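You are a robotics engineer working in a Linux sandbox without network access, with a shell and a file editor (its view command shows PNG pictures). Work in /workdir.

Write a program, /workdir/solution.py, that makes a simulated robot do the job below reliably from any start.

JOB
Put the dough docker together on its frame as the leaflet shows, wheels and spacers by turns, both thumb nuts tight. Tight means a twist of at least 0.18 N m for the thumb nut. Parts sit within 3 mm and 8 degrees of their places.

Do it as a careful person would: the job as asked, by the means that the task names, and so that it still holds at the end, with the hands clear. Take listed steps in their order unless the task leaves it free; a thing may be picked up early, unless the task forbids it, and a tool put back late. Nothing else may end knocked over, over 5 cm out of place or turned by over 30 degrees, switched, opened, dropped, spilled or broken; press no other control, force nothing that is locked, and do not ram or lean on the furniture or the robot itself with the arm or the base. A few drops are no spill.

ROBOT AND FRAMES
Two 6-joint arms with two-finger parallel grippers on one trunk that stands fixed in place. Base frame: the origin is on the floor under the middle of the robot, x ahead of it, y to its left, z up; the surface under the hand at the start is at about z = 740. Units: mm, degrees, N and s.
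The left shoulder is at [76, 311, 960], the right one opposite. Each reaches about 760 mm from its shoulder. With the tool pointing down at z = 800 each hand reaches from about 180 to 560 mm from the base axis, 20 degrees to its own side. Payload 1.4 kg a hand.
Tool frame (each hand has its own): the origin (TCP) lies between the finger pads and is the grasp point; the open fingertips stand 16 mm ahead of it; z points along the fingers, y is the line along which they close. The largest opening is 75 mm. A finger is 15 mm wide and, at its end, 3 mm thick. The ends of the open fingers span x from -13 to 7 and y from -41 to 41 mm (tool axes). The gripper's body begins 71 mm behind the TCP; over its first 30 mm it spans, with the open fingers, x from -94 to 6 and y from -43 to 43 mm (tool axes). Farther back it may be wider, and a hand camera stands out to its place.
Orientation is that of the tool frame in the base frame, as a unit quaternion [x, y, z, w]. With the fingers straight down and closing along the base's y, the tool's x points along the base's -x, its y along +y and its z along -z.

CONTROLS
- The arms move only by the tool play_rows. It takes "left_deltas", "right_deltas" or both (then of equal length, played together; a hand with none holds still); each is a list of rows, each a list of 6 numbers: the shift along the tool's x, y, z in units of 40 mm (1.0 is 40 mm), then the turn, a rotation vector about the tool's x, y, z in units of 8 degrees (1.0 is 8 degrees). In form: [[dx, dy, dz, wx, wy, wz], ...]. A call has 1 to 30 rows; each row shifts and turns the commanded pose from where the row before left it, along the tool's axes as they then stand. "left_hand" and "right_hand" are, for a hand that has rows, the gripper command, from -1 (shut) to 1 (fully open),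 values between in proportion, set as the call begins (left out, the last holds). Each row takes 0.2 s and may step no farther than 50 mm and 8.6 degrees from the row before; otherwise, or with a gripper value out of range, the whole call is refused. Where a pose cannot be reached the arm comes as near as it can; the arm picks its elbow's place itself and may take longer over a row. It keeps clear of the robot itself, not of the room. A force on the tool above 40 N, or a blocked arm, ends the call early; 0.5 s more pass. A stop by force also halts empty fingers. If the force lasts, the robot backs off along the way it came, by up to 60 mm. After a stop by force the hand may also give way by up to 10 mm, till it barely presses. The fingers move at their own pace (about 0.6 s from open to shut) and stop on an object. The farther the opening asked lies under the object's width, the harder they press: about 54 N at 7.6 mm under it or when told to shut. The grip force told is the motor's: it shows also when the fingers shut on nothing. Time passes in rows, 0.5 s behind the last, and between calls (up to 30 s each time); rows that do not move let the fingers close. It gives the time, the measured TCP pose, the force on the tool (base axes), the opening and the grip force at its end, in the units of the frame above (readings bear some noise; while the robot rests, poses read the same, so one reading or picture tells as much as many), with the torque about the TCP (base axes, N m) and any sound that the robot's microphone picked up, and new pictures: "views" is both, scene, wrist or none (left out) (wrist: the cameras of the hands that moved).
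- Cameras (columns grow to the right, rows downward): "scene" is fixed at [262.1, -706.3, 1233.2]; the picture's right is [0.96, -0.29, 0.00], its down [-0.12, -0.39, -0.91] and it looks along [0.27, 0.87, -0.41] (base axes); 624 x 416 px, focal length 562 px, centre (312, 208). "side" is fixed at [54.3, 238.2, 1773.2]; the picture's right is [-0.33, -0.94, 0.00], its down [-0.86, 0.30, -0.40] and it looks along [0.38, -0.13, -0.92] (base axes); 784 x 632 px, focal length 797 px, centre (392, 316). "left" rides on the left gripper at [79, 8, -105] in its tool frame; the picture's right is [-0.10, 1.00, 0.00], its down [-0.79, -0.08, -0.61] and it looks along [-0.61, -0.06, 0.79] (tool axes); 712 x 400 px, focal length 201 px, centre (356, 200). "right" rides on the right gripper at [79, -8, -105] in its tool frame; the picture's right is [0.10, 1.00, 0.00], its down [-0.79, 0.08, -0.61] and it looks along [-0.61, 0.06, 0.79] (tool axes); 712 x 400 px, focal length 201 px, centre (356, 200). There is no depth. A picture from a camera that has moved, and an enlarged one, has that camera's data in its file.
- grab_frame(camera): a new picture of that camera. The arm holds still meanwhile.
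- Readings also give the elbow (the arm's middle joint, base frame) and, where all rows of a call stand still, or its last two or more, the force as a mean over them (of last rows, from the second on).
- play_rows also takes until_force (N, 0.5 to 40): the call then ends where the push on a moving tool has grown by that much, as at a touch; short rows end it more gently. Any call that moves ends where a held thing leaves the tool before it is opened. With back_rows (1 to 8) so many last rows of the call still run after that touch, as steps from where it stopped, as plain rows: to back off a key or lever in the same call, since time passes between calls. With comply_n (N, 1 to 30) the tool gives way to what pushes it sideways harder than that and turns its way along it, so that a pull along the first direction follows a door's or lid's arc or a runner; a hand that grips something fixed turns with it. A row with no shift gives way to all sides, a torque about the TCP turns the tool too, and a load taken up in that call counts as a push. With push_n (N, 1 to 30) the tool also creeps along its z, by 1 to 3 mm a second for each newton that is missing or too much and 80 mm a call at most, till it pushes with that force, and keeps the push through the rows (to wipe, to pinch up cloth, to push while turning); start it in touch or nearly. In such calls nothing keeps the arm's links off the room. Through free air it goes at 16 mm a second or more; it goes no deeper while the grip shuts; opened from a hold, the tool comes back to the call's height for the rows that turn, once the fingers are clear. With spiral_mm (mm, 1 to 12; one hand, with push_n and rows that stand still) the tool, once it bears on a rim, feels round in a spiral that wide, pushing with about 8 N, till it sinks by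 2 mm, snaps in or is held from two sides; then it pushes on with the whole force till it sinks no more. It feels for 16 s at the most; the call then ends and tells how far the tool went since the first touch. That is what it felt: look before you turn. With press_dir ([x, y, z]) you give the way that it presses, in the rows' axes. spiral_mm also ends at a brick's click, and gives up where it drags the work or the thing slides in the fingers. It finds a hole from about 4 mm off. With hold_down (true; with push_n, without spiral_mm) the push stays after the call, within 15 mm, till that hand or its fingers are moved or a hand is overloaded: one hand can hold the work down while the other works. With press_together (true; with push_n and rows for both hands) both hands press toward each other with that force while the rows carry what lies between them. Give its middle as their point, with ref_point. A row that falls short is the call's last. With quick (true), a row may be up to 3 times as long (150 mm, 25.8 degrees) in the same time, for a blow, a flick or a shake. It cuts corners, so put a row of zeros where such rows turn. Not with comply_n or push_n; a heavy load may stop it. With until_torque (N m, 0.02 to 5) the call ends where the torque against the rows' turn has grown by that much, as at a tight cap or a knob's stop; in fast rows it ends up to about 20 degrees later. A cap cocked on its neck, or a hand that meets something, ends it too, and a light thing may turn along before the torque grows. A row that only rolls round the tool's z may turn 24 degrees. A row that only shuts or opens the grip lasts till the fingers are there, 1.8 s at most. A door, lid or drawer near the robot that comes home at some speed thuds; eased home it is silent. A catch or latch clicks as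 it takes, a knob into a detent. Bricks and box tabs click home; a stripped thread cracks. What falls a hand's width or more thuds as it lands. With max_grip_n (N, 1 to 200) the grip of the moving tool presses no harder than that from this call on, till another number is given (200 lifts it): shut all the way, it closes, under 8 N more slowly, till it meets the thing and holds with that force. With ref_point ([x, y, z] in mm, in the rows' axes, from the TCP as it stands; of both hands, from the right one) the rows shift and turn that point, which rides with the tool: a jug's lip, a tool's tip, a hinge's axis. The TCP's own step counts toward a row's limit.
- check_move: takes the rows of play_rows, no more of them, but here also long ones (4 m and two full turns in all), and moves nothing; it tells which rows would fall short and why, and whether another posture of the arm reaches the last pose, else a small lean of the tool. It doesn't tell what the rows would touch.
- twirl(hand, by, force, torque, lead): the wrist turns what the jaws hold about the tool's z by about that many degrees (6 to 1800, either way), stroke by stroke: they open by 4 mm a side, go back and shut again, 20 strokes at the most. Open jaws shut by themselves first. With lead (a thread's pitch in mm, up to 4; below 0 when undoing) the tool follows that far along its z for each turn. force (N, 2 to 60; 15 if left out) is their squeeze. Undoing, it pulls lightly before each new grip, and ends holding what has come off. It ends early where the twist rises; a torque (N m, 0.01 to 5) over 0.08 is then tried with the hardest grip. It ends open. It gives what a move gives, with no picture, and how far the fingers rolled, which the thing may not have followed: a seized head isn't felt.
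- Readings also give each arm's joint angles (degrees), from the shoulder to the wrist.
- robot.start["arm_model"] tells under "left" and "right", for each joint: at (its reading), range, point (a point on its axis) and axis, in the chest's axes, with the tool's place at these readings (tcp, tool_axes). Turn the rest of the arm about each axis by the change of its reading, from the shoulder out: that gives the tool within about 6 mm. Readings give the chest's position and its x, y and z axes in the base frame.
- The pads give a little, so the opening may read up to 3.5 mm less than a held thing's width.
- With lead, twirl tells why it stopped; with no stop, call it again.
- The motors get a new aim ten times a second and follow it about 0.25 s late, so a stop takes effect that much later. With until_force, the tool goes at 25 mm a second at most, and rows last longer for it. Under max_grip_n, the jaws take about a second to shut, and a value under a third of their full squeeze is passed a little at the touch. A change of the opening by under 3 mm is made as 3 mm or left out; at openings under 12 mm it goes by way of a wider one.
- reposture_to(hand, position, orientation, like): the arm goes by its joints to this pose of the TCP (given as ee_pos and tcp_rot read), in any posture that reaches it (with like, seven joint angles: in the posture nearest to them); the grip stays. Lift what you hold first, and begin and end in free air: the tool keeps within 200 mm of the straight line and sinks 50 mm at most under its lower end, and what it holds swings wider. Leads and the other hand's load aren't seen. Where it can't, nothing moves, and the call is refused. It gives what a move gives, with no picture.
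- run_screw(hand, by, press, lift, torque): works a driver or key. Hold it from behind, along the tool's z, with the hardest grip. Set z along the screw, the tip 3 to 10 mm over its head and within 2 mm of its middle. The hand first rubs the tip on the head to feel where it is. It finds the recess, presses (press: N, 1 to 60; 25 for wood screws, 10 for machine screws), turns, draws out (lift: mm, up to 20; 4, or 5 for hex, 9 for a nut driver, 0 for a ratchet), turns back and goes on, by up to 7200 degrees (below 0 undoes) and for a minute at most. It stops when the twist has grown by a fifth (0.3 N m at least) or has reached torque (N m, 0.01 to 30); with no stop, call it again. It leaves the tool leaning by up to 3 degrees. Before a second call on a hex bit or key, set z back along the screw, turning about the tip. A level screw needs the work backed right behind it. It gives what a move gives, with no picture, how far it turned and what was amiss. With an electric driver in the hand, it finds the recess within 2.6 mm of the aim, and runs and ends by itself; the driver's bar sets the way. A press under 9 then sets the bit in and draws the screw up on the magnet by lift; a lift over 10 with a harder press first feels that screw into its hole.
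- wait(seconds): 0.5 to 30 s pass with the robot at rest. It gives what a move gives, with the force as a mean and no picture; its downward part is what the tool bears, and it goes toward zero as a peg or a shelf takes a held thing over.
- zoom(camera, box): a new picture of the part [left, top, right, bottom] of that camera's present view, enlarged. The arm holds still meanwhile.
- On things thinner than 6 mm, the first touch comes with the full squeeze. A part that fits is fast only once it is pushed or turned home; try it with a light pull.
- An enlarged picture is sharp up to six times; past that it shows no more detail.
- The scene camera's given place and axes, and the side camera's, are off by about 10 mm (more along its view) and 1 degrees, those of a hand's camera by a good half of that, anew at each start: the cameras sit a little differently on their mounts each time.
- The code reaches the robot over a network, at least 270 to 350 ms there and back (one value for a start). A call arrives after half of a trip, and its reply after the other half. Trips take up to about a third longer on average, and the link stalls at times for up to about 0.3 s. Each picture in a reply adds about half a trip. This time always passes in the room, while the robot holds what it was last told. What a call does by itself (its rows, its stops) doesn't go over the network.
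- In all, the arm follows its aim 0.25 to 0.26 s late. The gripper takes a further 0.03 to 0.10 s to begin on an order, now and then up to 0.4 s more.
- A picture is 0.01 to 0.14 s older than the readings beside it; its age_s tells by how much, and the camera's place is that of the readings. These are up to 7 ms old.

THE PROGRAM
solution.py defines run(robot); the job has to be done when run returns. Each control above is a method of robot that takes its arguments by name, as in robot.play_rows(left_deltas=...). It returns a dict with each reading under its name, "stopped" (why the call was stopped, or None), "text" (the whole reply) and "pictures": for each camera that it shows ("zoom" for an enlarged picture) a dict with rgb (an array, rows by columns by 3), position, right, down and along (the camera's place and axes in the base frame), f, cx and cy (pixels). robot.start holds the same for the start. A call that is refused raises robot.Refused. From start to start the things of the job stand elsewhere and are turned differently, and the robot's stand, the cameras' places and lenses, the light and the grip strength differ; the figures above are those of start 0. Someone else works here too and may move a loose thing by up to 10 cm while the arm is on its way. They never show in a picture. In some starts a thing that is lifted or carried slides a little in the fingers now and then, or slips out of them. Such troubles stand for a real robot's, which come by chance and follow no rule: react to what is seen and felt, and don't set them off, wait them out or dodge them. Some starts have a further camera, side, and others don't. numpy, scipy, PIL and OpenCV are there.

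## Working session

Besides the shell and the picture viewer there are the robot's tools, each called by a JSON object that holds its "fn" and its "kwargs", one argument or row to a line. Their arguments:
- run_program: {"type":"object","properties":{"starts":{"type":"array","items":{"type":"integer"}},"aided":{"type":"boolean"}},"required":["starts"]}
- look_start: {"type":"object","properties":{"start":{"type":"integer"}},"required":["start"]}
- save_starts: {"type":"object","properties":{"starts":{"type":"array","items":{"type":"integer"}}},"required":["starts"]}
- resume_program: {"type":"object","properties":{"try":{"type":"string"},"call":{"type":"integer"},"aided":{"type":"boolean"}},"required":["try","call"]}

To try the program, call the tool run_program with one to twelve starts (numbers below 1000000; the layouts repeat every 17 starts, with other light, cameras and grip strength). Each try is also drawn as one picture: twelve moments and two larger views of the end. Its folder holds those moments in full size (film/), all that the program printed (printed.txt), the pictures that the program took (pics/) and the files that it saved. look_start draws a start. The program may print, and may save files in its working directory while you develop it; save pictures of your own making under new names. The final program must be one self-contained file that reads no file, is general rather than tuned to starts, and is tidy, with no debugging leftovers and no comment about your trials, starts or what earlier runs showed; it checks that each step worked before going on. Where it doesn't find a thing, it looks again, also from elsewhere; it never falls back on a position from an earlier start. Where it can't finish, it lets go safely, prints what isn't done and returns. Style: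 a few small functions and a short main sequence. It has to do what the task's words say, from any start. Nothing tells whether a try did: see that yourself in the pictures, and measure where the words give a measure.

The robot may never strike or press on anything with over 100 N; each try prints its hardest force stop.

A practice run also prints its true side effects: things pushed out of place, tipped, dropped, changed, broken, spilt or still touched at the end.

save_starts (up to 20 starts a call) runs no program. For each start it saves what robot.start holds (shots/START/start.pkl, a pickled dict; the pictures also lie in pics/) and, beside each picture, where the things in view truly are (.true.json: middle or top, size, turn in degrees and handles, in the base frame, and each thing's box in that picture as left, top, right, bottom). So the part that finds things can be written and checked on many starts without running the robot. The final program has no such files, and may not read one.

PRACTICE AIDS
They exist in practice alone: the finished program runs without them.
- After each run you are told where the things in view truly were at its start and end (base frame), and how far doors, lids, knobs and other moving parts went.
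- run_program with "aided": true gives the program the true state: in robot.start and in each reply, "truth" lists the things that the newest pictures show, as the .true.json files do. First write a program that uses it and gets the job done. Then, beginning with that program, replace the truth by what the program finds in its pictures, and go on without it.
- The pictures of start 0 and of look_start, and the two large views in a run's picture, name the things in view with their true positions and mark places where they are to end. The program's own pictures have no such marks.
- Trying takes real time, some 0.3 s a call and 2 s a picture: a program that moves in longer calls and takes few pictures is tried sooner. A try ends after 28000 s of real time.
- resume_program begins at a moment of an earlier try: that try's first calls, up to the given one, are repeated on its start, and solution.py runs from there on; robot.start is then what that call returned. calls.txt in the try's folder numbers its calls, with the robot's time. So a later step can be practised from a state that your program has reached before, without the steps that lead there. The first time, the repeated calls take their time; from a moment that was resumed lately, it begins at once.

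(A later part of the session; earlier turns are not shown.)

```bash
cd /workdir && cat src/i_work.py
```

```text
# ---------------------------------------------------------------- taking a part and setting it down

class Load:
    """A part between an arm's fingers; making one shuts them on it."""

    def __init__(self, bench, arm, thing, T):
        self.bench, self.arm, self.thing, self.kind, self.origin = bench, arm, thing, thing.kind, arm.goal
        self.shut(T)

    def shut(self, T):
        self.held, self.bench.load, self.thing.loose = inv(self.arm.pose) @ T, self, True
        self.arm.grip(0, 6, max_grip_n=self.kind.squeeze)

    @property
    def pose(self):
        return self.arm.pose @ self.held

    @property
    def gripped(self):
        return -6 < self.arm.opening - self.kind.width < 2.5

    def tool(self, T):
        return T @ inv(self.held)

    def check(self, doubt=4):
        """Sees how the part lies in the fingers."""
        if not self.gripped:
            raise Trouble(f'the {self.kind.name} is not in the fingers')
        seen = measure(self.arm, self.kind, self.pose, doubt, self.bench.screens(self.thing))
        self.held = inv(self.arm.pose) @ seen

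    def carry(self, T):
        self.arm.travel(self.tool(T), apply(self.held, self.kind.hull))
        self.check(8)

    def release(self):
        self.thing.pose, self.bench.load = self.pose, None
        self.arm.grip(self.kind.opening)


def approach(bench, way):
    """Brings the hand over a part; returns where it sees the part, or None if the plan no longer suits."""
    arm, thing, planned = way.arm, way.thing, way.thing.pose @ way.spin
    bench.use(arm)
    bench.hold = planned @ way.hold
    arm.travel(arm.raised(bench.hold, 45), opening=thing.kind.opening)
    seen = bench.revise(arm, thing)
    turns = norm(twist(inv(planned) @ seen @ thing.kind.spins)[:, 3:], axis=1)
    spin = thing.kind.spins[np.argmin(turns)]
    cost = hand_costs(bench, arm, thing, (thing.pose @ spin @ way.hold)[None])[0]
    DBG('  approach', (seen - planned)[:3, 3], np.degrees(turns.min()), 'cost', cost)
    return seen @ spin if turns.min() < 12 * DEG and cost < way.cost + 1.5 else None


def take(bench, way, seen):
    arm, thing, kind = way.arm, way.thing, way.thing.kind
    arm.move(shifted(seen @ way.hold, 22 * Z), mm=15)
    arm.move(shifted(seen @ way.hold, 12 * Z), mm=5)
    with suppress(Trouble):     # from this low a neighbour may hide the part
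        seen = measure(arm, kind, seen, 5, bench.screens(thing))
    arm.move(seen @ way.hold, mm=3)
    arm.settle(1.5, 2)
    DBG('  at hold', arm.miss)
    load = Load(bench, arm, thing, seen)
    DBG('  width', arm.opening)
    if not load.gripped:
        raise Trouble(f'the fingers missed the {kind.name}')
    arm.move(arm.raised(arm.goal, 35), mm=12)
    load.check(6)
    return load


def set_down(bench, load, rest):
    arm, rests = load.arm, rest @ load.kind.spins
    costs = hand_costs(bench, arm, load.thing, load.tool(shifted(rests, 4 * Z)))
    if costs.min() == np.inf:
        raise Trouble(f'the {load.kind.name} lies badly in the fingers')
    rest = rests[np.argmin(costs)]
    load.carry(shifted(rest, 25 * Z))
    arm.move(load.tool(shifted(rest, -Z)), mm=5, free=False)
    load.release()
    load.thing.moved = True
    arm.move(arm.raised(arm.goal, 45), mm=12)


def set_aside(bench, thing):
    """Brings a part out into the open, if a hand can get at it."""
    for _ in range(3):
        way = plan(bench, thing, dict(STEPS)[thing.kind], aside=True)
        DBG('plan aside', describe(bench, way), 't', way.arm.robot.t)
        if way.cost < np.inf and (seen := approach(bench, way)) is not None:
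            return set_down(bench, take(bench, way, seen), way.rest)


def make_room(bench):
    """While the frame is still bare, sets the handle aside if it lies on a spacer or needs a new hold anyway."""
    for thing in bench.loose(HANDLE):
        if bench.crowds(thing, SPACER, 15) or plan(bench, thing, dict(STEPS)[HANDLE]).rest is not None:
            set_aside(bench, thing)


def choose(bench, kind, seat):
    """The plan for the handiest part of a kind; failing that, it shifts the handle, looks closer and plans anew."""
    for remedy in (False, True):
        for thing in bench.loose(HANDLE) * (remedy and kind is not HANDLE):
            if bench.crowds(thing, kind, 70):
                set_aside(bench, thing)
        for thing in bench.loose(kind) * remedy:
            bench.examine(thing)
        if not bench.loose(kind):
            bench.survey([kind])
        plans = [plan(bench, thing, seat) for thing in bench.loose(kind)]
        if any(way.cost < np.inf for way in plans):
            return min(plans, key=lambda way: way.cost)
    bench.forget(*bench.loose(kind))
    raise Trouble(f'no {kind.name} was found where a hand can take it')


def fetch(bench, kind, seat):
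    """Gets a part into a hand in such a way that it can be put on the frame."""
    for _ in range(8):
        way = choose(bench, kind, seat)
        DBG('plan', describe(bench, way), 't', way.arm.robot.t)
        if (seen := approach(bench, way)) is not None:
            load = take(bench, way, seen)
            if way.rest is None:
                return load
            set_down(bench, load, way.rest)
    raise Trouble(f'no good hold was had on a {kind.name}')


# ---------------------------------------------------------------- putting a part on the frame

SHOULDERS = (13, 19)        # depths at which a stud widens; the second is the post's alone
AIMS = (0, 0, 1.2, -1.2, 0, 2.4, -2.4, 0.6, -0.6, 1.8, -1.8, 3.4, -3.4)     # beyond the stud, try by try


class Station:
    """An arm at a part's seat. Depths are those of the part's mouth below the stud's tip."""

    def __init__(self, bench, arm, thing, seat):
        self.bench, self.arm, self.thing, self.kind, self.seat = bench, arm, thing, thing.kind, seat
        self.frame = bench.nest         # where this arm sees it
        self.tip = np.r_[seat[:2, 3], STUD_TOP]
        self.full = STUD_TOP - seat[2, 3] - thing.kind.mouth

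    def pose(self, depth):
        return self.frame @ shifted(self.seat, (self.full - depth) * Z)

    def landmarks(self, eye):
        """The outline of the frame and of the round parts last put on it, as far as the eye sees them."""
        bench = self.bench
        parts = {thing: inv(bench.nest) @ thing.pose for thing in bench.things
                 if thing.kind in PARTS and not thing.loose}
        marks = sorted((thing for thing in parts if thing.kind in ROUND and thing is not self.thing),
                       key=lambda thing: thing.place[2])[-2:]
        if bench.load:
            parts[self.thing] = inv(self.frame) @ bench.load.pose

        def screens(but=None):
            return [solid.placed(T) for thing, T in parts.items() if thing is not but for solid in thing.kind.solids]

        rows = [clear_of(screens(), frame_outline(eye), eye, (-150, 0))]
        for mark in marks:
            outline = moved(toneless(mark.kind.outline(at(inv(parts[mark]), eye))), parts[mark])
            rows.append(clear_of(screens(mark) + NEST.solids[2:], outline[::2], eye, (-150, 0)))
        return np.vstack(rows)

    def sight(self, whole=False):
        """Finds the frame, or only its upper part, as the camera now sees it; tells whether it did."""
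        height, half, doubt, turn = (50, (45, 75, 65), 12, 0.015) if whole else (90, (10, 35, 25), 3, 0.003)
        picture = self.arm.look(corners(shifted(self.frame, height * Z), half))
        T = inv(picture.pose) @ self.frame
        outline = self.landmarks(inv(T)[:3, 3])
        outline = outline[picture.shows(picture.project(apply(T, outline[:, :3])))]
        seen, share = match(picture, lambda eye: outline, self.frame, doubt, turn, strict=True)
        SHOW(picture, seen, lambda eye: outline, 'tips')
        if share > 0.55:
            self.frame = seen
        DBG('  sight', share, at(inv(self.bench.nest) @ seen, self.tip) - self.tip, np.degrees(twist(inv(self.bench.nest) @ seen)[3:]), *(('error', self.error) if self.bench.load else ()), 'miss', self.arm.miss, TRUE_ERROR(self))
        return share > 0.55

    def arrive(self):
        if not self.sight(whole=True):
            raise Trouble('the frame is not to be seen in its nest')
        self.sight()

    def find(self, depth, doubt=4, within=3):
        """How deep the part sits, once it has been let go at about this depth."""
        self.sight()
        turn = rot(bearing(self.thing.pose[:3, 0]) * Z) if self.kind in ROUND else (self.bench.nest @ self.seat)[:3, :3]
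        guess = self.frame @ inv(self.bench.nest) @ pose(turn)
        guess[:3, 3] = self.pose(depth)[:3, 3]
        seen = measure(self.arm, self.kind, guess, doubt, self.bench.screens(self.thing), self.kind.play)
        seen = inv(self.frame) @ seen
        aside, found = (seen - self.seat)[:3, 3] * [1, 1, 0], self.full - (seen - self.seat)[2, 3]
        DBG('  found', aside, found, 'for', depth, np.degrees(np.arccos(abs(seen[2, 2]))))
        if norm(aside) > 6 or abs(found - depth) > within or abs(seen[2, 2]) < np.cos(7 * DEG):
            raise Trouble(f'the {self.kind.name} does not sit on its stud')
        self.thing.pose, self.frame = self.bench.nest @ shifted(seen, -aside), self.frame @ pose(p=aside)
        return found

    def sits(self, depth, within=3):
        with suppress(Trouble):
            return self.find(depth, 6, within) > 0
        return False

    def confirm(self, depth):
        """Looks for the part at this depth from where the hand is, then from either side."""
        if self.sits(depth):
            return True
        for view in SIDE_VIEWS:
            self.arm.travel(facing(self.arm, self.bench.nest, view), opening=75)
            if self.sight(whole=True) and self.sits(depth, 5):
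                return True
        return False


class Descent(Station):
    """The way of a held part down its stud."""

    def __init__(self, bench, load, seat):
        super().__init__(bench, load.arm, load.thing, seat)
        self.load, self.bias, arm = load, np.zeros(3), load.arm
        seats = seat_options(bench, load.kind, seat, 6)[0]
        gaps = np.arange(1, max(2, self.full - 30), 8)
        tools = load.tool(shifted(seats, gaps[:, None, None] * Z))
        costs = hand_costs(bench, arm, load.thing, tools) + gaps[:, None] / 12
        costs += np.where(arm.room(load.tool(shifted(seats, (self.full + 12) * Z))) > DEG, 0, np.inf)
        if load.kind in ROUND:
            costs += np.square(wrap(bearing(-tools[..., :3, 0]) - arm.azimuth(seats[0, :3, 3])) / (50 * DEG))
        if costs.min() == np.inf:
            raise Trouble(f'the {load.kind.name} lies badly in the fingers')
        g, s = np.unravel_index(np.argmin(costs), costs.shape)
        self.seat, self.last = inv(bench.nest) @ seats[s], self.full - gaps[g]
        self.goal = THREAD if load.kind is NUT else self.full
        DBG('  descent cost', costs.min(), 'gap', gaps[g], 'heading', np.degrees(bearing(-tools[g, s, :3, 0])))

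    @property
    def error(self):
        """From the stud's tip to the part's mouth, in the frame's axes."""
        return at(inv(self.frame) @ shifted(self.load.pose, -self.bias), self.kind.mouth * self.seat[2, :3]) - self.tip

    @property
    def depth(self):
        return -self.error[2]

    def go(self, depth, aside=np.zeros(3), **options):
        self.arm.move(self.load.tool(shifted(self.pose(depth), self.bias + aside)), **options)

    def push(self, depth, aside=np.zeros(3)):
        """Goes on down from where the part truly is."""
        self.arm.move(shifted(self.arm.goal, aside - min(depth - self.depth, 12) * Z), mm=1.5, free=False)

    def look(self):
        self.load.check()
        return self.sight()

    def glance(self):
        """On the stud a part may be too much hidden to be measured."""
        with suppress(Trouble):
            self.look()

    def peck(self):
        """Tries the part on the stud's tip; tells whether it went on."""
        self.push(5.5, -self.error * [0.5, 0.5, 0])
        if abs(self.depth) > 1 and self.depth < 3.5:
            self.push(5)
        DBG('  peck', self.error)
        if self.depth > 1.5 and (self.depth < 4.5 or self.kind is NUT):
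            self.glance()
        return self.depth > 2

    def enter(self):
        """Lines the part up over the stud until it goes on; as the camera judges distance worst, the aim varies."""
        self.load.carry(self.pose(-16))
        self.arrive()
        away, misses = unit((self.load.pose - self.arm.camera)[:3, 3] * [1, 1, 0]), 0
        for _ in range(30):
            if self.arm.slack(self.load.tool(self.pose(-4))) < -2:
                raise Trouble(f'the {self.arm.side} arm cannot bring the {self.kind.name} over its stud')
            self.go(-12, mm=5, free=False)
            self.go(-4, mm=3)
            if self.look() and norm(self.error[:2]) < 1.2:
                if self.peck():
                    return
                misses += 1
                self.bias = away * AIMS[misses % len(AIMS)]
        raise Trouble(f'the {self.kind.name} would not go on its stud')

    def ease(self, shoulder, tries):
        """Feels its way over a shoulder of the stud; tells whether it got past."""
        for k in range(tries):
            aside = 0.3 * np.sqrt(k % 12) * rot(2.4 * k * Z) @ X
            if k:
                self.go(shoulder - 6, aside, mm=4, free=False)
                if k % 6 == 1:
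                    self.glance()
            if self.depth < shoulder - 4:
                self.go(shoulder - 2, aside, mm=2, free=False)
            before = self.error
            self.push(shoulder + 4.5)
            DBG('  lower', shoulder, k, before, self.error, self.arm.reply[self.arm.side + '_ft_force'])
            if self.depth > shoulder + 1.5:
                return True
        return False

    def lower(self):
        """Lets the part down as far as the hand can go; a handle that binds is left to slide between open fingers."""
        for shoulder in SHOULDERS[:1 + (self.kind is HANDLE)]:
            if self.depth < shoulder + 1.5 and not self.ease(shoulder, 4 if self.kind in ROUND else 20):
                return
        for depth in np.linspace(self.depth, self.last, int(2 + abs(self.last - self.depth) / 15))[1:]:
            self.go(depth, mm=4, free=False)
            DBG('  down', depth, self.error, self.arm.reply[self.arm.side + '_ft_force'])
            if self.depth < depth - 6:
                self.go(self.depth, mm=4, free=False)
                if self.kind is not HANDLE or not self.load.gripped:
                    return
                self.arm.grip(self.kind.opening)
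                self.go(depth, mm=4, free=False)

    def release(self):
        self.load.release()
        self.thing.pose, self.thing.loose = self.bench.nest @ inv(self.frame) @ self.thing.pose, False

    def let_go(self):
        """Lowers and releases the part, anew if it stays caught on the way; tells whether it is seen at its goal."""
        for _ in range(4):
            if self.kind is not NUT:
                with suppress(Trouble):
                    self.lower()
            held = self.depth
            if self.kind is HANDLE and self.load.gripped and held < SHOULDERS[-1]:
                break
            self.release()
            if self.sits(self.goal):
                return True
            if self.kind is NUT or not self.sits(held, 6):
                return False
            DBG('  CAUGHT', held)
            self.load.shut(self.frame @ inv(self.bench.nest) @ self.thing.pose)
        raise Trouble(f'the {self.kind.name} stays caught on its stud')

    def leave(self):
        """One finger is under the handle's grip, so there the hand draws back instead of rising."""
        self.arm.move(shifted(self.arm.goal, -40 * self.arm.goal[:3, 2] if self.kind is HANDLE else 30 * Z), mm=10)


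def put_on(bench, kind, seat):
    """Puts a part of this kind in its seat, or a nut on its thread, and returns it."""
    descent = Descent(bench, fetch(bench, kind, seat), seat)
    try:
        descent.enter()
        seated = descent.let_go()
    except Trouble:
        if descent.load.gripped:
            raise
        descent.release()
        seated = False      # it has slipped out, though perhaps onto its stud
    descent.leave()
    if not seated and not descent.confirm(descent.goal):
        bench.forget(descent.thing)
        raise Trouble(f'the {kind.name} is not to be seen in its place')
    DBG('SEATED', kind.name, 't', descent.arm.robot.t)
    return descent.thing


def recover(bench):
    """Puts back what the hand holds, forgets where a lost part was, and lifts the hand."""
    arm, load = bench.busy, bench.load
    if load and load.gripped:
        with suppress(Trouble):
            arm.travel(shifted(load.origin, 2 * Z), apply(load.held, load.kind.hull))
    if load:
        if not load.gripped:
            bench.forget(load.thing)
        load.release()
    elif arm.opening < NUT.opening:
        arm.grip(NUT.opening)
    arm.move(arm.raised(arm.goal, min(45, CROSSING + 30 - arm.goal[2, 3])), mm=12)


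def persist(bench, step, *arguments):
    """Tries a step until it works, within reason."""
    bench.failed = []
    for tries_left in reversed(range(8)):
        try:
            return step(bench, *arguments)
        except Trouble as trouble:
            DBG('TROUBLE', trouble)
            bench.failed.append(bench.hold)
            with suppress(Trouble):
                recover(bench)
            if not tries_left:
                raise
```

```bash
cd /workdir && cat src/a_geo.py src/b_fit.py src/c_models.py
```

```text
"""Puts the dough docker together: wheels and spacers by turns, handle, side plate, two thumb nuts.

Everything is measured with the hand cameras. Outline models of the parts are fitted to the
pictures, and views of the frame's wooden nest calibrate each arm's joint offsets.
Units are mm and radians; a pose is a 4 x 4 matrix, and most helpers also take stacks of them.
"""
from contextlib import suppress
from dataclasses import dataclass
from functools import cache

import cv2
import numpy as np
from numpy.linalg import norm
from scipy import ndimage
from scipy.optimize import least_squares
from scipy.spatial.transform import Rotation

DEG = np.pi / 180
X, Y, Z = np.eye(3)
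TABLE = 740.0
NEST_HEIGHT = 19.0
ROD_Y, POST_Y, STUD_TOP = 26.0, -26.0, 107.5    # in the nest's axes, from the middle of its top
THREAD, PITCH = 5.0, 1.25       # how far below a stud's tip its thread takes a nut, and the thread's pitch


class Trouble(Exception):
    """A step did not work; it may be tried again."""


# ---------------------------------------------------------------- poses

def rot(v):
    v = np.asarray(v, float)
    return Rotation.from_rotvec(v.reshape(-1, 3)).as_matrix().reshape(v.shape + (3,))


def rotvec(R):
    return Rotation.from_matrix(R.reshape(-1, 3, 3)).as_rotvec().reshape(R.shape[:-1])


def pose(R=np.eye(3), p=(0, 0, 0)):
    R, p = np.asarray(R, float), np.asarray(p, float)
    T = np.zeros(np.broadcast_shapes(R.shape[:-2], p.shape[:-1]) + (4, 4))
    T[..., :3, :3], T[..., :3, 3], T[..., 3, 3] = R, p, 1
    return T


def inv(T):
    return np.linalg.inv(T)


def apply(T, points):
    """Points (n x 3) as seen from outside the pose T."""
    return np.asarray(points, float) @ np.swapaxes(T[..., :3, :3], -1, -2) + T[..., None, :3, 3]


def at(T, point):
    return T[..., :3, :3] @ np.asarray(point, float) + T[..., :3, 3]


def corners(T, half):
    return apply(T, (np.array(list(np.ndindex(2, 2, 2))) * 2 - 1) * np.asarray(half, float))


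def skin(eight, step):
    """Points at most a step apart on the surface of a block with these eight corners."""
    points = np.reshape(eight, (2, 2, 2, 3))
    for axis in range(3):
        a, b = np.moveaxis(points, axis, 0)
        points = np.linspace(a, b, int(2 + norm(b - a, axis=-1).max() / step), axis=axis)
    outer = np.pad(np.zeros(np.array(points.shape[:3]) - 2, bool), 1, constant_values=True)
    return points[outer]


def spins(n, axis=Z):
    return pose(rot(np.outer(np.arange(n) * 2 * np.pi / n, axis)))


def shifted(T, by):
    return pose(p=by) @ T


def turned(T, v, about):
    R = rot(v)
    return pose(R, about - R @ about) @ T


def twist(T):
    return np.concatenate([T[..., :3, 3], rotvec(T[..., :3, :3])], -1)


def untwist(x):
    return pose(rot(x[..., 3:]), x[..., :3])


def unit(v):
    return v / (norm(v, axis=-1, keepdims=True) + 1e-12)


def bearing(v):
    return np.arctan2(v[..., 1], v[..., 0])


def wrap(angle, period=2 * np.pi):
    return (angle + period / 2) % period - period / 2


def angle_about(axis, a, b):
    """The turn about an axis that takes direction a towards direction b."""
    return np.arctan2(np.cross(a, b) @ axis, (a * b).sum(-1) - (a @ axis) * (b @ axis))


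def turn_onto(a, b):
    """Rotation vector of the shortest turn from direction a to direction b."""
    axis = np.cross(a, b)
    return unit(axis) * np.arctan2(norm(axis), a @ b)


def pointing(p, heading, tilt):
    """The tool at p, leaning from straight down towards the heading, its fingers closing level."""
    R = rot(np.multiply.outer(heading, Z)) @ rot(np.multiply.outer(tilt, -Y)) @ np.diag([-1.0, 1, -1])
    return pose(R, p)


def between(A, B, mm, deg):
    """Poses on the straight way from A (left out) to B, in steps of at most that size."""
    v, d = rotvec(A[:3, :3].T @ B[:3, :3]), B[:3, 3] - A[:3, 3]
    n = int(max(1, np.ceil(norm(d) / mm), np.ceil(norm(v) / DEG / deg)))
    s = np.arange(1, n + 1)[:, None] / n
    return pose(A[:3, :3] @ rot(v * s), A[:3, 3] + d * s)


class Solid:
    """A box, or an upright cylinder if only its radius and half height are given."""

    def __init__(self, half, T=np.eye(4)):
        self.half, self.pose = np.array(half, float), T

    def placed(self, T):
        return Solid(self.half, T @ self.pose)

    def points(self):
        """Points on its surface."""
        if len(self.half) == 3:
            return skin(corners(self.pose, self.half), max(6, self.half.max() / 6))
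        radius, half = self.half
        upright = np.outer(np.linspace(-half, half, int(3 + half / 5)), Z) + radius * X
        return apply(self.pose @ spins(12), upright).reshape(-1, 3)

    def distance(self, points):
        local = abs((points - self.pose[:3, 3]) @ self.pose[:3, :3])
        if len(self.half) == 2:
            local = np.stack([np.hypot(local[..., 0], local[..., 1]), local[..., 2]], -1)
        beyond = local - self.half
        return norm(np.maximum(beyond, 0), axis=-1) + np.minimum(beyond.max(-1), 0)


def block(middle, half):
    return Solid(half, pose(p=middle))


def clearance(solids, clouds, margins=0):
    """For each cloud of points, how far it stays from the solids, less its points' margins."""
    least = np.full(clouds.shape[:-2], np.inf)
    for solid in solids:
        least = np.minimum(least, (solid.distance(clouds) - margins).min(-1))
    return least


# ---------------------------------------------------------------- fitting outlines to pictures

# Weights on the logarithm of red, green and blue that are larger inside a thing than beside it.
WOOD, STEEL, GREEN = (1, 0, -1), (-1, 0, 1), (-0.6, 1, -0.4)
LIGHT, DARK, ANY = (0.33, 0.33, 0.33), (-0.33, -0.33, -0.33), (0, 0, 0)


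class Picture:
    def __init__(self, shot):
        self.rgb = shot['rgb'][..., :3].astype(np.float32)
        self.f, self.centre = shot['f'], np.array([shot['cx'], shot['cy']]) - 0.5
        self.size = np.array(self.rgb.shape[1::-1])
        self.free = np.pad(np.ones(self.size[::-1] - 8, np.uint8), 4)
        axes = np.array([shot['right'], shot['down'], shot['along']]).T
        self.read_pose = pose(Rotation.from_matrix(axes).as_matrix(), shot['position'])

    def project(self, points):
        return self.f * points[..., :2] / np.maximum(points[..., 2:], 1) + self.centre

    def hide(self, points):
        """Leaves out what is covered by a block with these corners."""
        hull = cv2.convexHull(self.project(points).round().astype(np.int32))
        cv2.fillConvexPoly(self.free, hull, 0)
        cv2.polylines(self.free, [hull], True, 0, int(3 + self.f / 100))

    def shows(self, pixels):
        pixels = np.clip(pixels, 0, self.size - 1).astype(int)
        return self.free[pixels[..., 1], pixels[..., 0]] > 0

    def sample(self, pixels):
        grid = pixels.reshape(len(pixels), -1, 2).astype(np.float32)
        colours = cv2.remap(self.rgb, grid, None, cv2.INTER_LINEAR, borderMode=cv2.BORDER_REPLICATE)
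        return colours.reshape(pixels.shape[:-1] + (3,))


# An outline has a row for each sample: its place, its direction, the way outwards and the tone inside.

def line(a, b, out, tone, step=3.0):
    a, b = np.array(a, float), np.array(b, float)
    n = max(2, int(norm(b - a) / step))
    places = a + np.outer((np.arange(n) + 0.5) / n, b - a)
    return np.c_[places, np.tile(np.r_[unit(b - a), out, tone], (n, 1))]


def circle(centre, radius, tone, n=48):
    """A level circle, or with a radius for each of the n samples any closed curve round the centre."""
    angle = np.arange(n) * 2 * np.pi / n
    out = np.c_[np.cos(angle), np.sin(angle), 0 * angle]
    places = centre + np.reshape(radius, (-1, 1)) * out
    along = unit(np.roll(places, -1, 0) - np.roll(places, 1, 0))
    return np.c_[places, along, np.cross(along, Z), np.tile(tone, (n, 1))]


def drum(radius, half, eye, tone, n=48, bevel=0.0):
    """The rims of an upright cylinder: its silhouette, and the near edge of the face that shows."""
    rows = []
    for s in (-1, 1):
        rim, lip = circle(s * (half - bevel) * Z, radius, tone, n), circle(s * half * Z, radius - bevel, tone, n)
        rim[:, 8] = lip[:, 8] = s
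        view, face = eye - rim[:, :3], s * eye[2] > half
        side, slope = (view[:, :2] * rim[:, 6:8]).sum(1) > 0, (view * rim[:, 6:9]).sum(1) > 0
        rows += [rim[side != slope], lip[slope != face], toneless(lip[slope & face & (side | (bevel > 0))])]
    return np.vstack(rows)


def toneless(outline):
    return np.c_[outline[:, :9], 0 * outline[:, 9:]]


def rounded(outline, radius, eye):
    """The silhouette of a body that lies this much outside the one outlined, with round edges."""
    normal = unit(np.cross(outline[:, 3:6], outline[:, :3] - eye))
    normal *= np.sign((normal * outline[:, 6:9]).sum(1, keepdims=True))
    return np.c_[outline[:, :3] + radius * normal, outline[:, 3:6], normal, outline[:, 9:]]


def thinned(outline, eye):
    """Leaves out samples where they crowd together in the eye's view."""
    view = outline[:, :3] - eye
    spacing = norm(np.cross(outline[:, 3:6], unit(view)), axis=1) * norm(view, axis=1).min() / norm(view, axis=1)
    return outline[np.diff(np.floor(np.cumsum(spacing)), prepend=0) > 0]


def moved(outline, T):
    return np.c_[apply(T, outline[:, :3]), outline[:, 3:6] @ T[:3, :3].T, outline[:, 6:9] @ T[:3, :3].T, outline[:, 9:]]


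def clear_of(solids, outline, eye, span=(-90, 70)):
    """The samples whose lines of sight meet no solid within this span in front of them and behind them."""
    rays = outline[:, None, :3] + unit(outline[:, None, :3] - eye) * np.arange(*span, 3.0)[:, None]
    return outline[clearance(solids, rays) > 0]


def flanks(a, b, radii, eye, tone, step=3.0):
    """The two silhouette lines of a cylinder or slim cone from a to b."""
    a, b = np.array(a, float), np.array(b, float)
    ra, rb = np.broadcast_to(radii, 2)
    axis = unit(b - a)
    along = (eye - a) @ axis
    view = eye - a - along * axis
    cos = np.clip((ra + (rb - ra) * along / norm(b - a)) / norm(view), -1, 1)
    outs = [cos * unit(view) + s * np.sqrt(1 - cos ** 2) * np.cross(axis, unit(view)) for s in (-1, 1)]
    return np.vstack([line(a + ra * o, b + rb * o, o, tone, step) for o in outs])


def box(low, high, eye, tone, inner=None, step=3.0):
    """The silhouette of a box and, with a tone for them, the edges between its visible faces."""
    ends = np.array([low, high], float)
    seen = np.array([eye < ends[0], eye > ends[1]])
    rows = [np.zeros((0, 12))]
    for k, a, b in np.ndindex(3, 2, 2):
        i, j = (k + 1) % 3, (k + 2) % 3
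        faces = int(seen[a, i]) + int(seen[b, j])
        if faces == 1 or (faces == 2 and inner is not None):
            edge, out = ends.copy(), np.zeros(3)
            edge[:, i], edge[:, j], out[i], out[j] = ends[a, i], ends[b, j], 2 * a - 1, 2 * b - 1
            rows.append(line(*edge, out, tone if faces == 1 else inner, step))
    return np.vstack(rows)


def contour(picture, T, outline):
    """Pixels and outward normals of an outline whose pose in the camera is T."""
    points = apply(T, outline[:, :3])
    pixels = picture.project(points)
    along = picture.project(points + 0.1 * outline[:, 3:6] @ T[:3, :3].T) - pixels
    out = picture.project(points + 0.1 * outline[:, 6:9] @ T[:3, :3].T) - pixels
    normals = unit(np.c_[along[:, 1], -along[:, 0]])
    return pixels, normals * np.where((normals * out).sum(1) < 0, -1, 1)[:, None]


def find_edges(picture, pixels, normals, tones, reach):
    """For each sample, how far along its normal the best edge of the right tone lies, and its weight."""
    k = np.arange(-reach - 3, reach + 4.0)
    base = pixels[:, None] + k[:, None] * normals[:, None]
    across = np.c_[-normals[:, 1], normals[:, 0]][:, None]
    profile = sum(picture.sample(base + a * across) for a in (-1, 0, 1)) / 3
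    slope = norm(profile[:, 2:] - profile[:, :-2], axis=2)[:, 1:-1]
    tone = (np.log(profile + 8) * tones[:, None]).sum(2)
    drop = (tone[:, :-6] + tone[:, 1:-5] - tone[:, 6:] - tone[:, 5:-1]) / 2
    right_tone = np.where(tones.any(1)[:, None], np.clip(drop / 0.25, 0, 1), 1)
    middle = slope[:, 1:-1]
    strength = middle / (middle + 12) * right_tone * (middle >= slope[:, :-2]) * (middle >= slope[:, 2:])
    best = np.argmax(strength * np.exp(-0.5 * (k[3:-3] / (0.9 * reach)) ** 2), 1)
    rows = np.arange(len(pixels))
    a, b, c = (slope[rows, best + i] for i in range(3))
    offset = k[3:-3][best] + np.clip(0.5 * (a - c) / np.minimum(a - 2 * b + c, -1e-3), -0.5, 0.5)
    return offset, np.clip((strength[rows, best] - 0.2) / 0.4, 0, 1)


def fit(model, picture, T, sigma, reaches=(16, 11, 7, 5, 3, 3)):
    """Refines the pose T of a model in the camera; sigma tells how far it may be off, in its own axes.

    Returns the pose, the share of the outline that was found, and the pose's information matrix.
    """
    start, prior = T, np.diag(1 / np.square(sigma))
    for reach in reaches:
        outline = model(inv(T)[:3, 3])
        pixels, normals = contour(picture, T, outline)
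        seen = picture.shows(pixels)
        if seen.sum() < 12:
            return start, 0.0, prior
        outline, pixels, normals = outline[seen], pixels[seen], normals[seen]
        offset, found = find_edges(picture, pixels, normals, outline[:, 9:], reach)
        edges = pixels + offset[:, None] * normals
        for step in range(5):
            points = apply(T, outline[:, :3])
            miss = ((edges - picture.project(points)) * normals).sum(1)
            pull = np.c_[normals, -(normals * points[:, :2]).sum(1) / points[:, 2]]
            pull = pull * picture.f / points[:, 2:] @ T[:3, :3]
            jacobian = np.c_[pull, np.cross(outline[:, :3], pull)]
            scale = max(0.7, 0.5 * reach * 0.7 ** step) if reach > 3 else 0.7
            weight = found / (1 + (miss / scale) ** 2) ** 2 / (2 * scale) ** 2
            information = jacobian.T @ (jacobian * weight[:, None]) + prior
            T = T @ untwist(np.linalg.solve(
                information, jacobian.T @ (weight * miss) + prior @ twist(inv(T) @ start)))
    return T, np.sum((found > 0.3) & (abs(miss) < 1.5)) / max(seen.sum(), 0.5 * len(seen)), information


def slide(model, picture, T, reach):
    """Swings a pose about the camera, by up to reach pixels, to where the model's tones match best."""
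    outline = model(inv(T)[:3, 3])
    outline = outline[::1 + len(outline) // 200]
    pixels, normals = contour(picture, T, outline)
    step = max(1.0, reach / 20)
    k = np.arange(-reach, reach + 1, step)
    shifts = np.stack(np.meshgrid(k, k), -1).reshape(-1, 2)
    places, gap = pixels[:, None] + shifts, max(3, 1.5 * step) * normals[:, None]
    contrast = np.log(picture.sample(places - gap) + 8) - np.log(picture.sample(places + gap) + 8)
    tones = outline[:, None, 9:]
    match = np.where(tones.any(2), (contrast * tones).sum(2), abs(contrast).mean(2))
    match = np.clip(match / 0.3, -1, 1) * picture.shows(places)
    middle = np.clip(pixels, 0, picture.size).mean(0) - picture.centre
    best = middle + shifts[np.argmax(match.mean(0))]
    return pose(rot(turn_onto(np.r_[middle, picture.f], np.r_[best, picture.f]))) @ T


# ---------------------------------------------------------------- outlines of the things, as seen from an eye

LEANING = pose(rot(30 * DEG * Y))


def nest_outline(eye):
    rows = []
    for s in (-1, 1):
        x, tone = (40.3 * s, LIGHT) if s * eye[0] > 40 else (39.4 * s, WOOD)
        rows.append(line([x, -70, 0], [x, 70, 0], s * X, tone))
        y, tone = (71.0 * s, LIGHT) if s * eye[1] > 71 else (70.8 * s, WOOD)
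        rows.append(line([-39, y, 0], [39, y, 0], s * Y, tone))
        rows.append(line([13.3 * s, -39, 0], [13.3 * s, 39, 0], s * X, STEEL))
        rows.append(line([-13, 39.9 * s, 0], [13, 39.9 * s, 0], s * Y, STEEL))
    return np.vstack(rows + [post_outline(eye), flanks([0, ROD_Y, 4], [0, ROD_Y, 92], 3.98, eye, ANY)])


def post_outline(eye):
    edges = box([-4, POST_Y - 4, 2], [4, POST_Y + 4, 86], eye, ANY)
    return edges[abs(edges[:, 5]) > 0.9]


def stud_outline(eye, y):
    foot = circle([0, y, STUD_TOP - 12.4], 3.98, ANY, 32)
    return np.vstack([circle([0, y, STUD_TOP], 3, ANY, 24), flanks([0, y, 97], [0, y, 105], 3.98, eye, ANY, 0.8),
                      foot[(unit(eye - foot[:, :3]) * foot[:, 6:9]).sum(1) > 0.2]])


def frame_outline(eye):
    return np.vstack([nest_outline(eye), stud_outline(eye, ROD_Y), stud_outline(eye, POST_Y)])


def board_outline(eye):
    return box([-94, -99, -9], [94, 99, 0], eye, WOOD, ANY, 4)


def leaflet_outline(eye):
    """It leans back from its lower edge."""
    up = LEANING[:3, 2]
    return np.vstack([line(-210 * Y, 210 * Y, -up, LIGHT, 4), line(297 * up - 210 * Y, 297 * up + 210 * Y, up, ANY, 12)]
                     + [line(s * 210 * Y, s * 210 * Y + 297 * up, s * Y, ANY, 6) for s in (-1, 1)])


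def finger_outline(opening):
    rows = []
    for s in (-1, 1):
        def place(x, thickness, z):
            return x, s * (opening / 2 + thickness), z
        rows += [line(place(5.06, 0.8, 13.6), place(5.06, 2.2, 13.6), X + Z, DARK, 0.3),
                 line(place(5.0, 3.49, 10), place(5.29, 7.62, -13.7), s * Y, DARK, 1.5),
                 line(place(5.29, 7.62, -13.7), place(5.6, 16.34, -35), s * Y, DARK, 1.5),
                 line(place(-7.86, 0, 13.17), place(-40.66, 1.47, -25), -s * Y, DARK, 2)]
    return np.vstack(rows)


def bore(centre, radius, half, eye, tone):
    """The mouth of a hole on the face that is turned to the eye, if there is one."""
    return circle(centre + np.sign(eye[2]) * half * Z, radius, tone, 32)[:32 * (abs(eye[2]) > half + 8)]


def wheel_outline(eye):
    spikes = []
    for out in rot(np.outer(range(10), 36 * DEG * Z)) @ X:
        view = unit(25.89 * out - eye)
        side = unit(np.cross(view, out))
        end = np.cross(side, view)
        tip = 25.89 * out + 1.77 * end
        spikes += [flanks(18.5 * out, 25.89 * out, (3.17, 1.77), eye, LIGHT, 1.4),
                   line(tip - 0.3 * side, tip + 0.3 * side, end, LIGHT)]
    return np.vstack([clear_of([Solid((17, 6))], np.vstack(spikes), eye), drum(17, 6, eye, LIGHT, 90),
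                      bore(0, 4.45, 6, eye, DARK)])


def spacer_outline(eye):
    return np.vstack([drum(9.47, 6.02, eye, GREEN, 64), flanks(-5.3 * Z, 5.3 * Z, 9.47, eye, GREEN, 0.9),
                      bore(0, 4.47, 6.02, eye, DARK)])


def nut_outline(eye):
    """The knob is centred on the origin, with the brass boss below it."""
    lobes = 13.95 - 0.77 * np.maximum(0, np.cos(np.arange(96) * 30 * DEG) + 0.06)
    knob, rim = drum(lobes, 5.5, eye, DARK, 96, 0.93), circle(0, lobes, DARK, 96)[:, :3]
    sideways = angle_about(Z, -eye, rim - eye)
    sides = [line(p - 4.5 * Z, p + 4.5 * Z, unit(p), DARK, 0.9) for p in rim[[sideways.argmin(), sideways.argmax()]]]
    boss = np.vstack([drum(8, 9.53, eye, WOOD), flanks(-9.53 * Z, -5.5 * Z, 8, eye, WOOD, 0.5)])
    boss = boss[boss[:, 2] < 0]
    return np.vstack([knob[knob[:, 9:].any(1)], *sides[:2 * (norm(eye[:2]) > 20 + abs(eye[2]) / 3)],
                      bore(0, 4.24, 5.5, eye, DARK) if eye[2] > 0 else bore(0, 4.24, 9.53, eye, ANY),
                      clear_of([Solid((13.3, 5.3))], boss, eye) if eye[2] > -5.5 else boss])


def plate_outline(eye):
    half = np.array([12.25, 38.25, 1.75])
    return thinned(np.vstack([rounded(box(-half, half, eye, ANY, step=0.8), 0.75, eye)]
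                             + [bore(y * Y, 4.7, 2.45, eye, ANY) for y in (ROD_Y, POST_Y)]), eye)


def handle_outline(eye):
    """The tube lies along z, the grip along x."""
    half, along = np.array([6.52, 6.52, 42.5]), pose(rot(90 * DEG * Y))
    tube = rounded(box(-half, half, eye, GREEN, step=2.3), 2.6, eye)
    own = at(inv(along), eye)
    end = drum(6.1, 113.4, own, GREEN, 32)
    end = end[end[:, 9:].any(1)]
    grip = np.vstack([flanks(17.9 * Z, 34.1 * Z, (7.75, 11.3), own, GREEN, 2.3),
                      flanks(34.1 * Z, 113.4 * Z, 11.3, own, GREEN, 2.3), rounded(end[end[:, 2] > 0], 5.2, own)])
    mouth = [line(R @ [4.5, -4, 0], R @ [4.5, 4, 0], R @ X, DARK, 1.6) for R in rot(np.outer(range(4), 90 * DEG * Z))]
    mouth = moved(np.vstack(mouth), pose(p=np.sign(eye[2]) * 45.1 * Z))[:20 * (abs(eye[2]) > 70)]
    return np.vstack([clear_of([Solid((11.3, 48), along @ pose(p=60 * Z))], tube, eye),
                      clear_of([Solid(half + 1)], moved(grip, along), eye), mouth])
```

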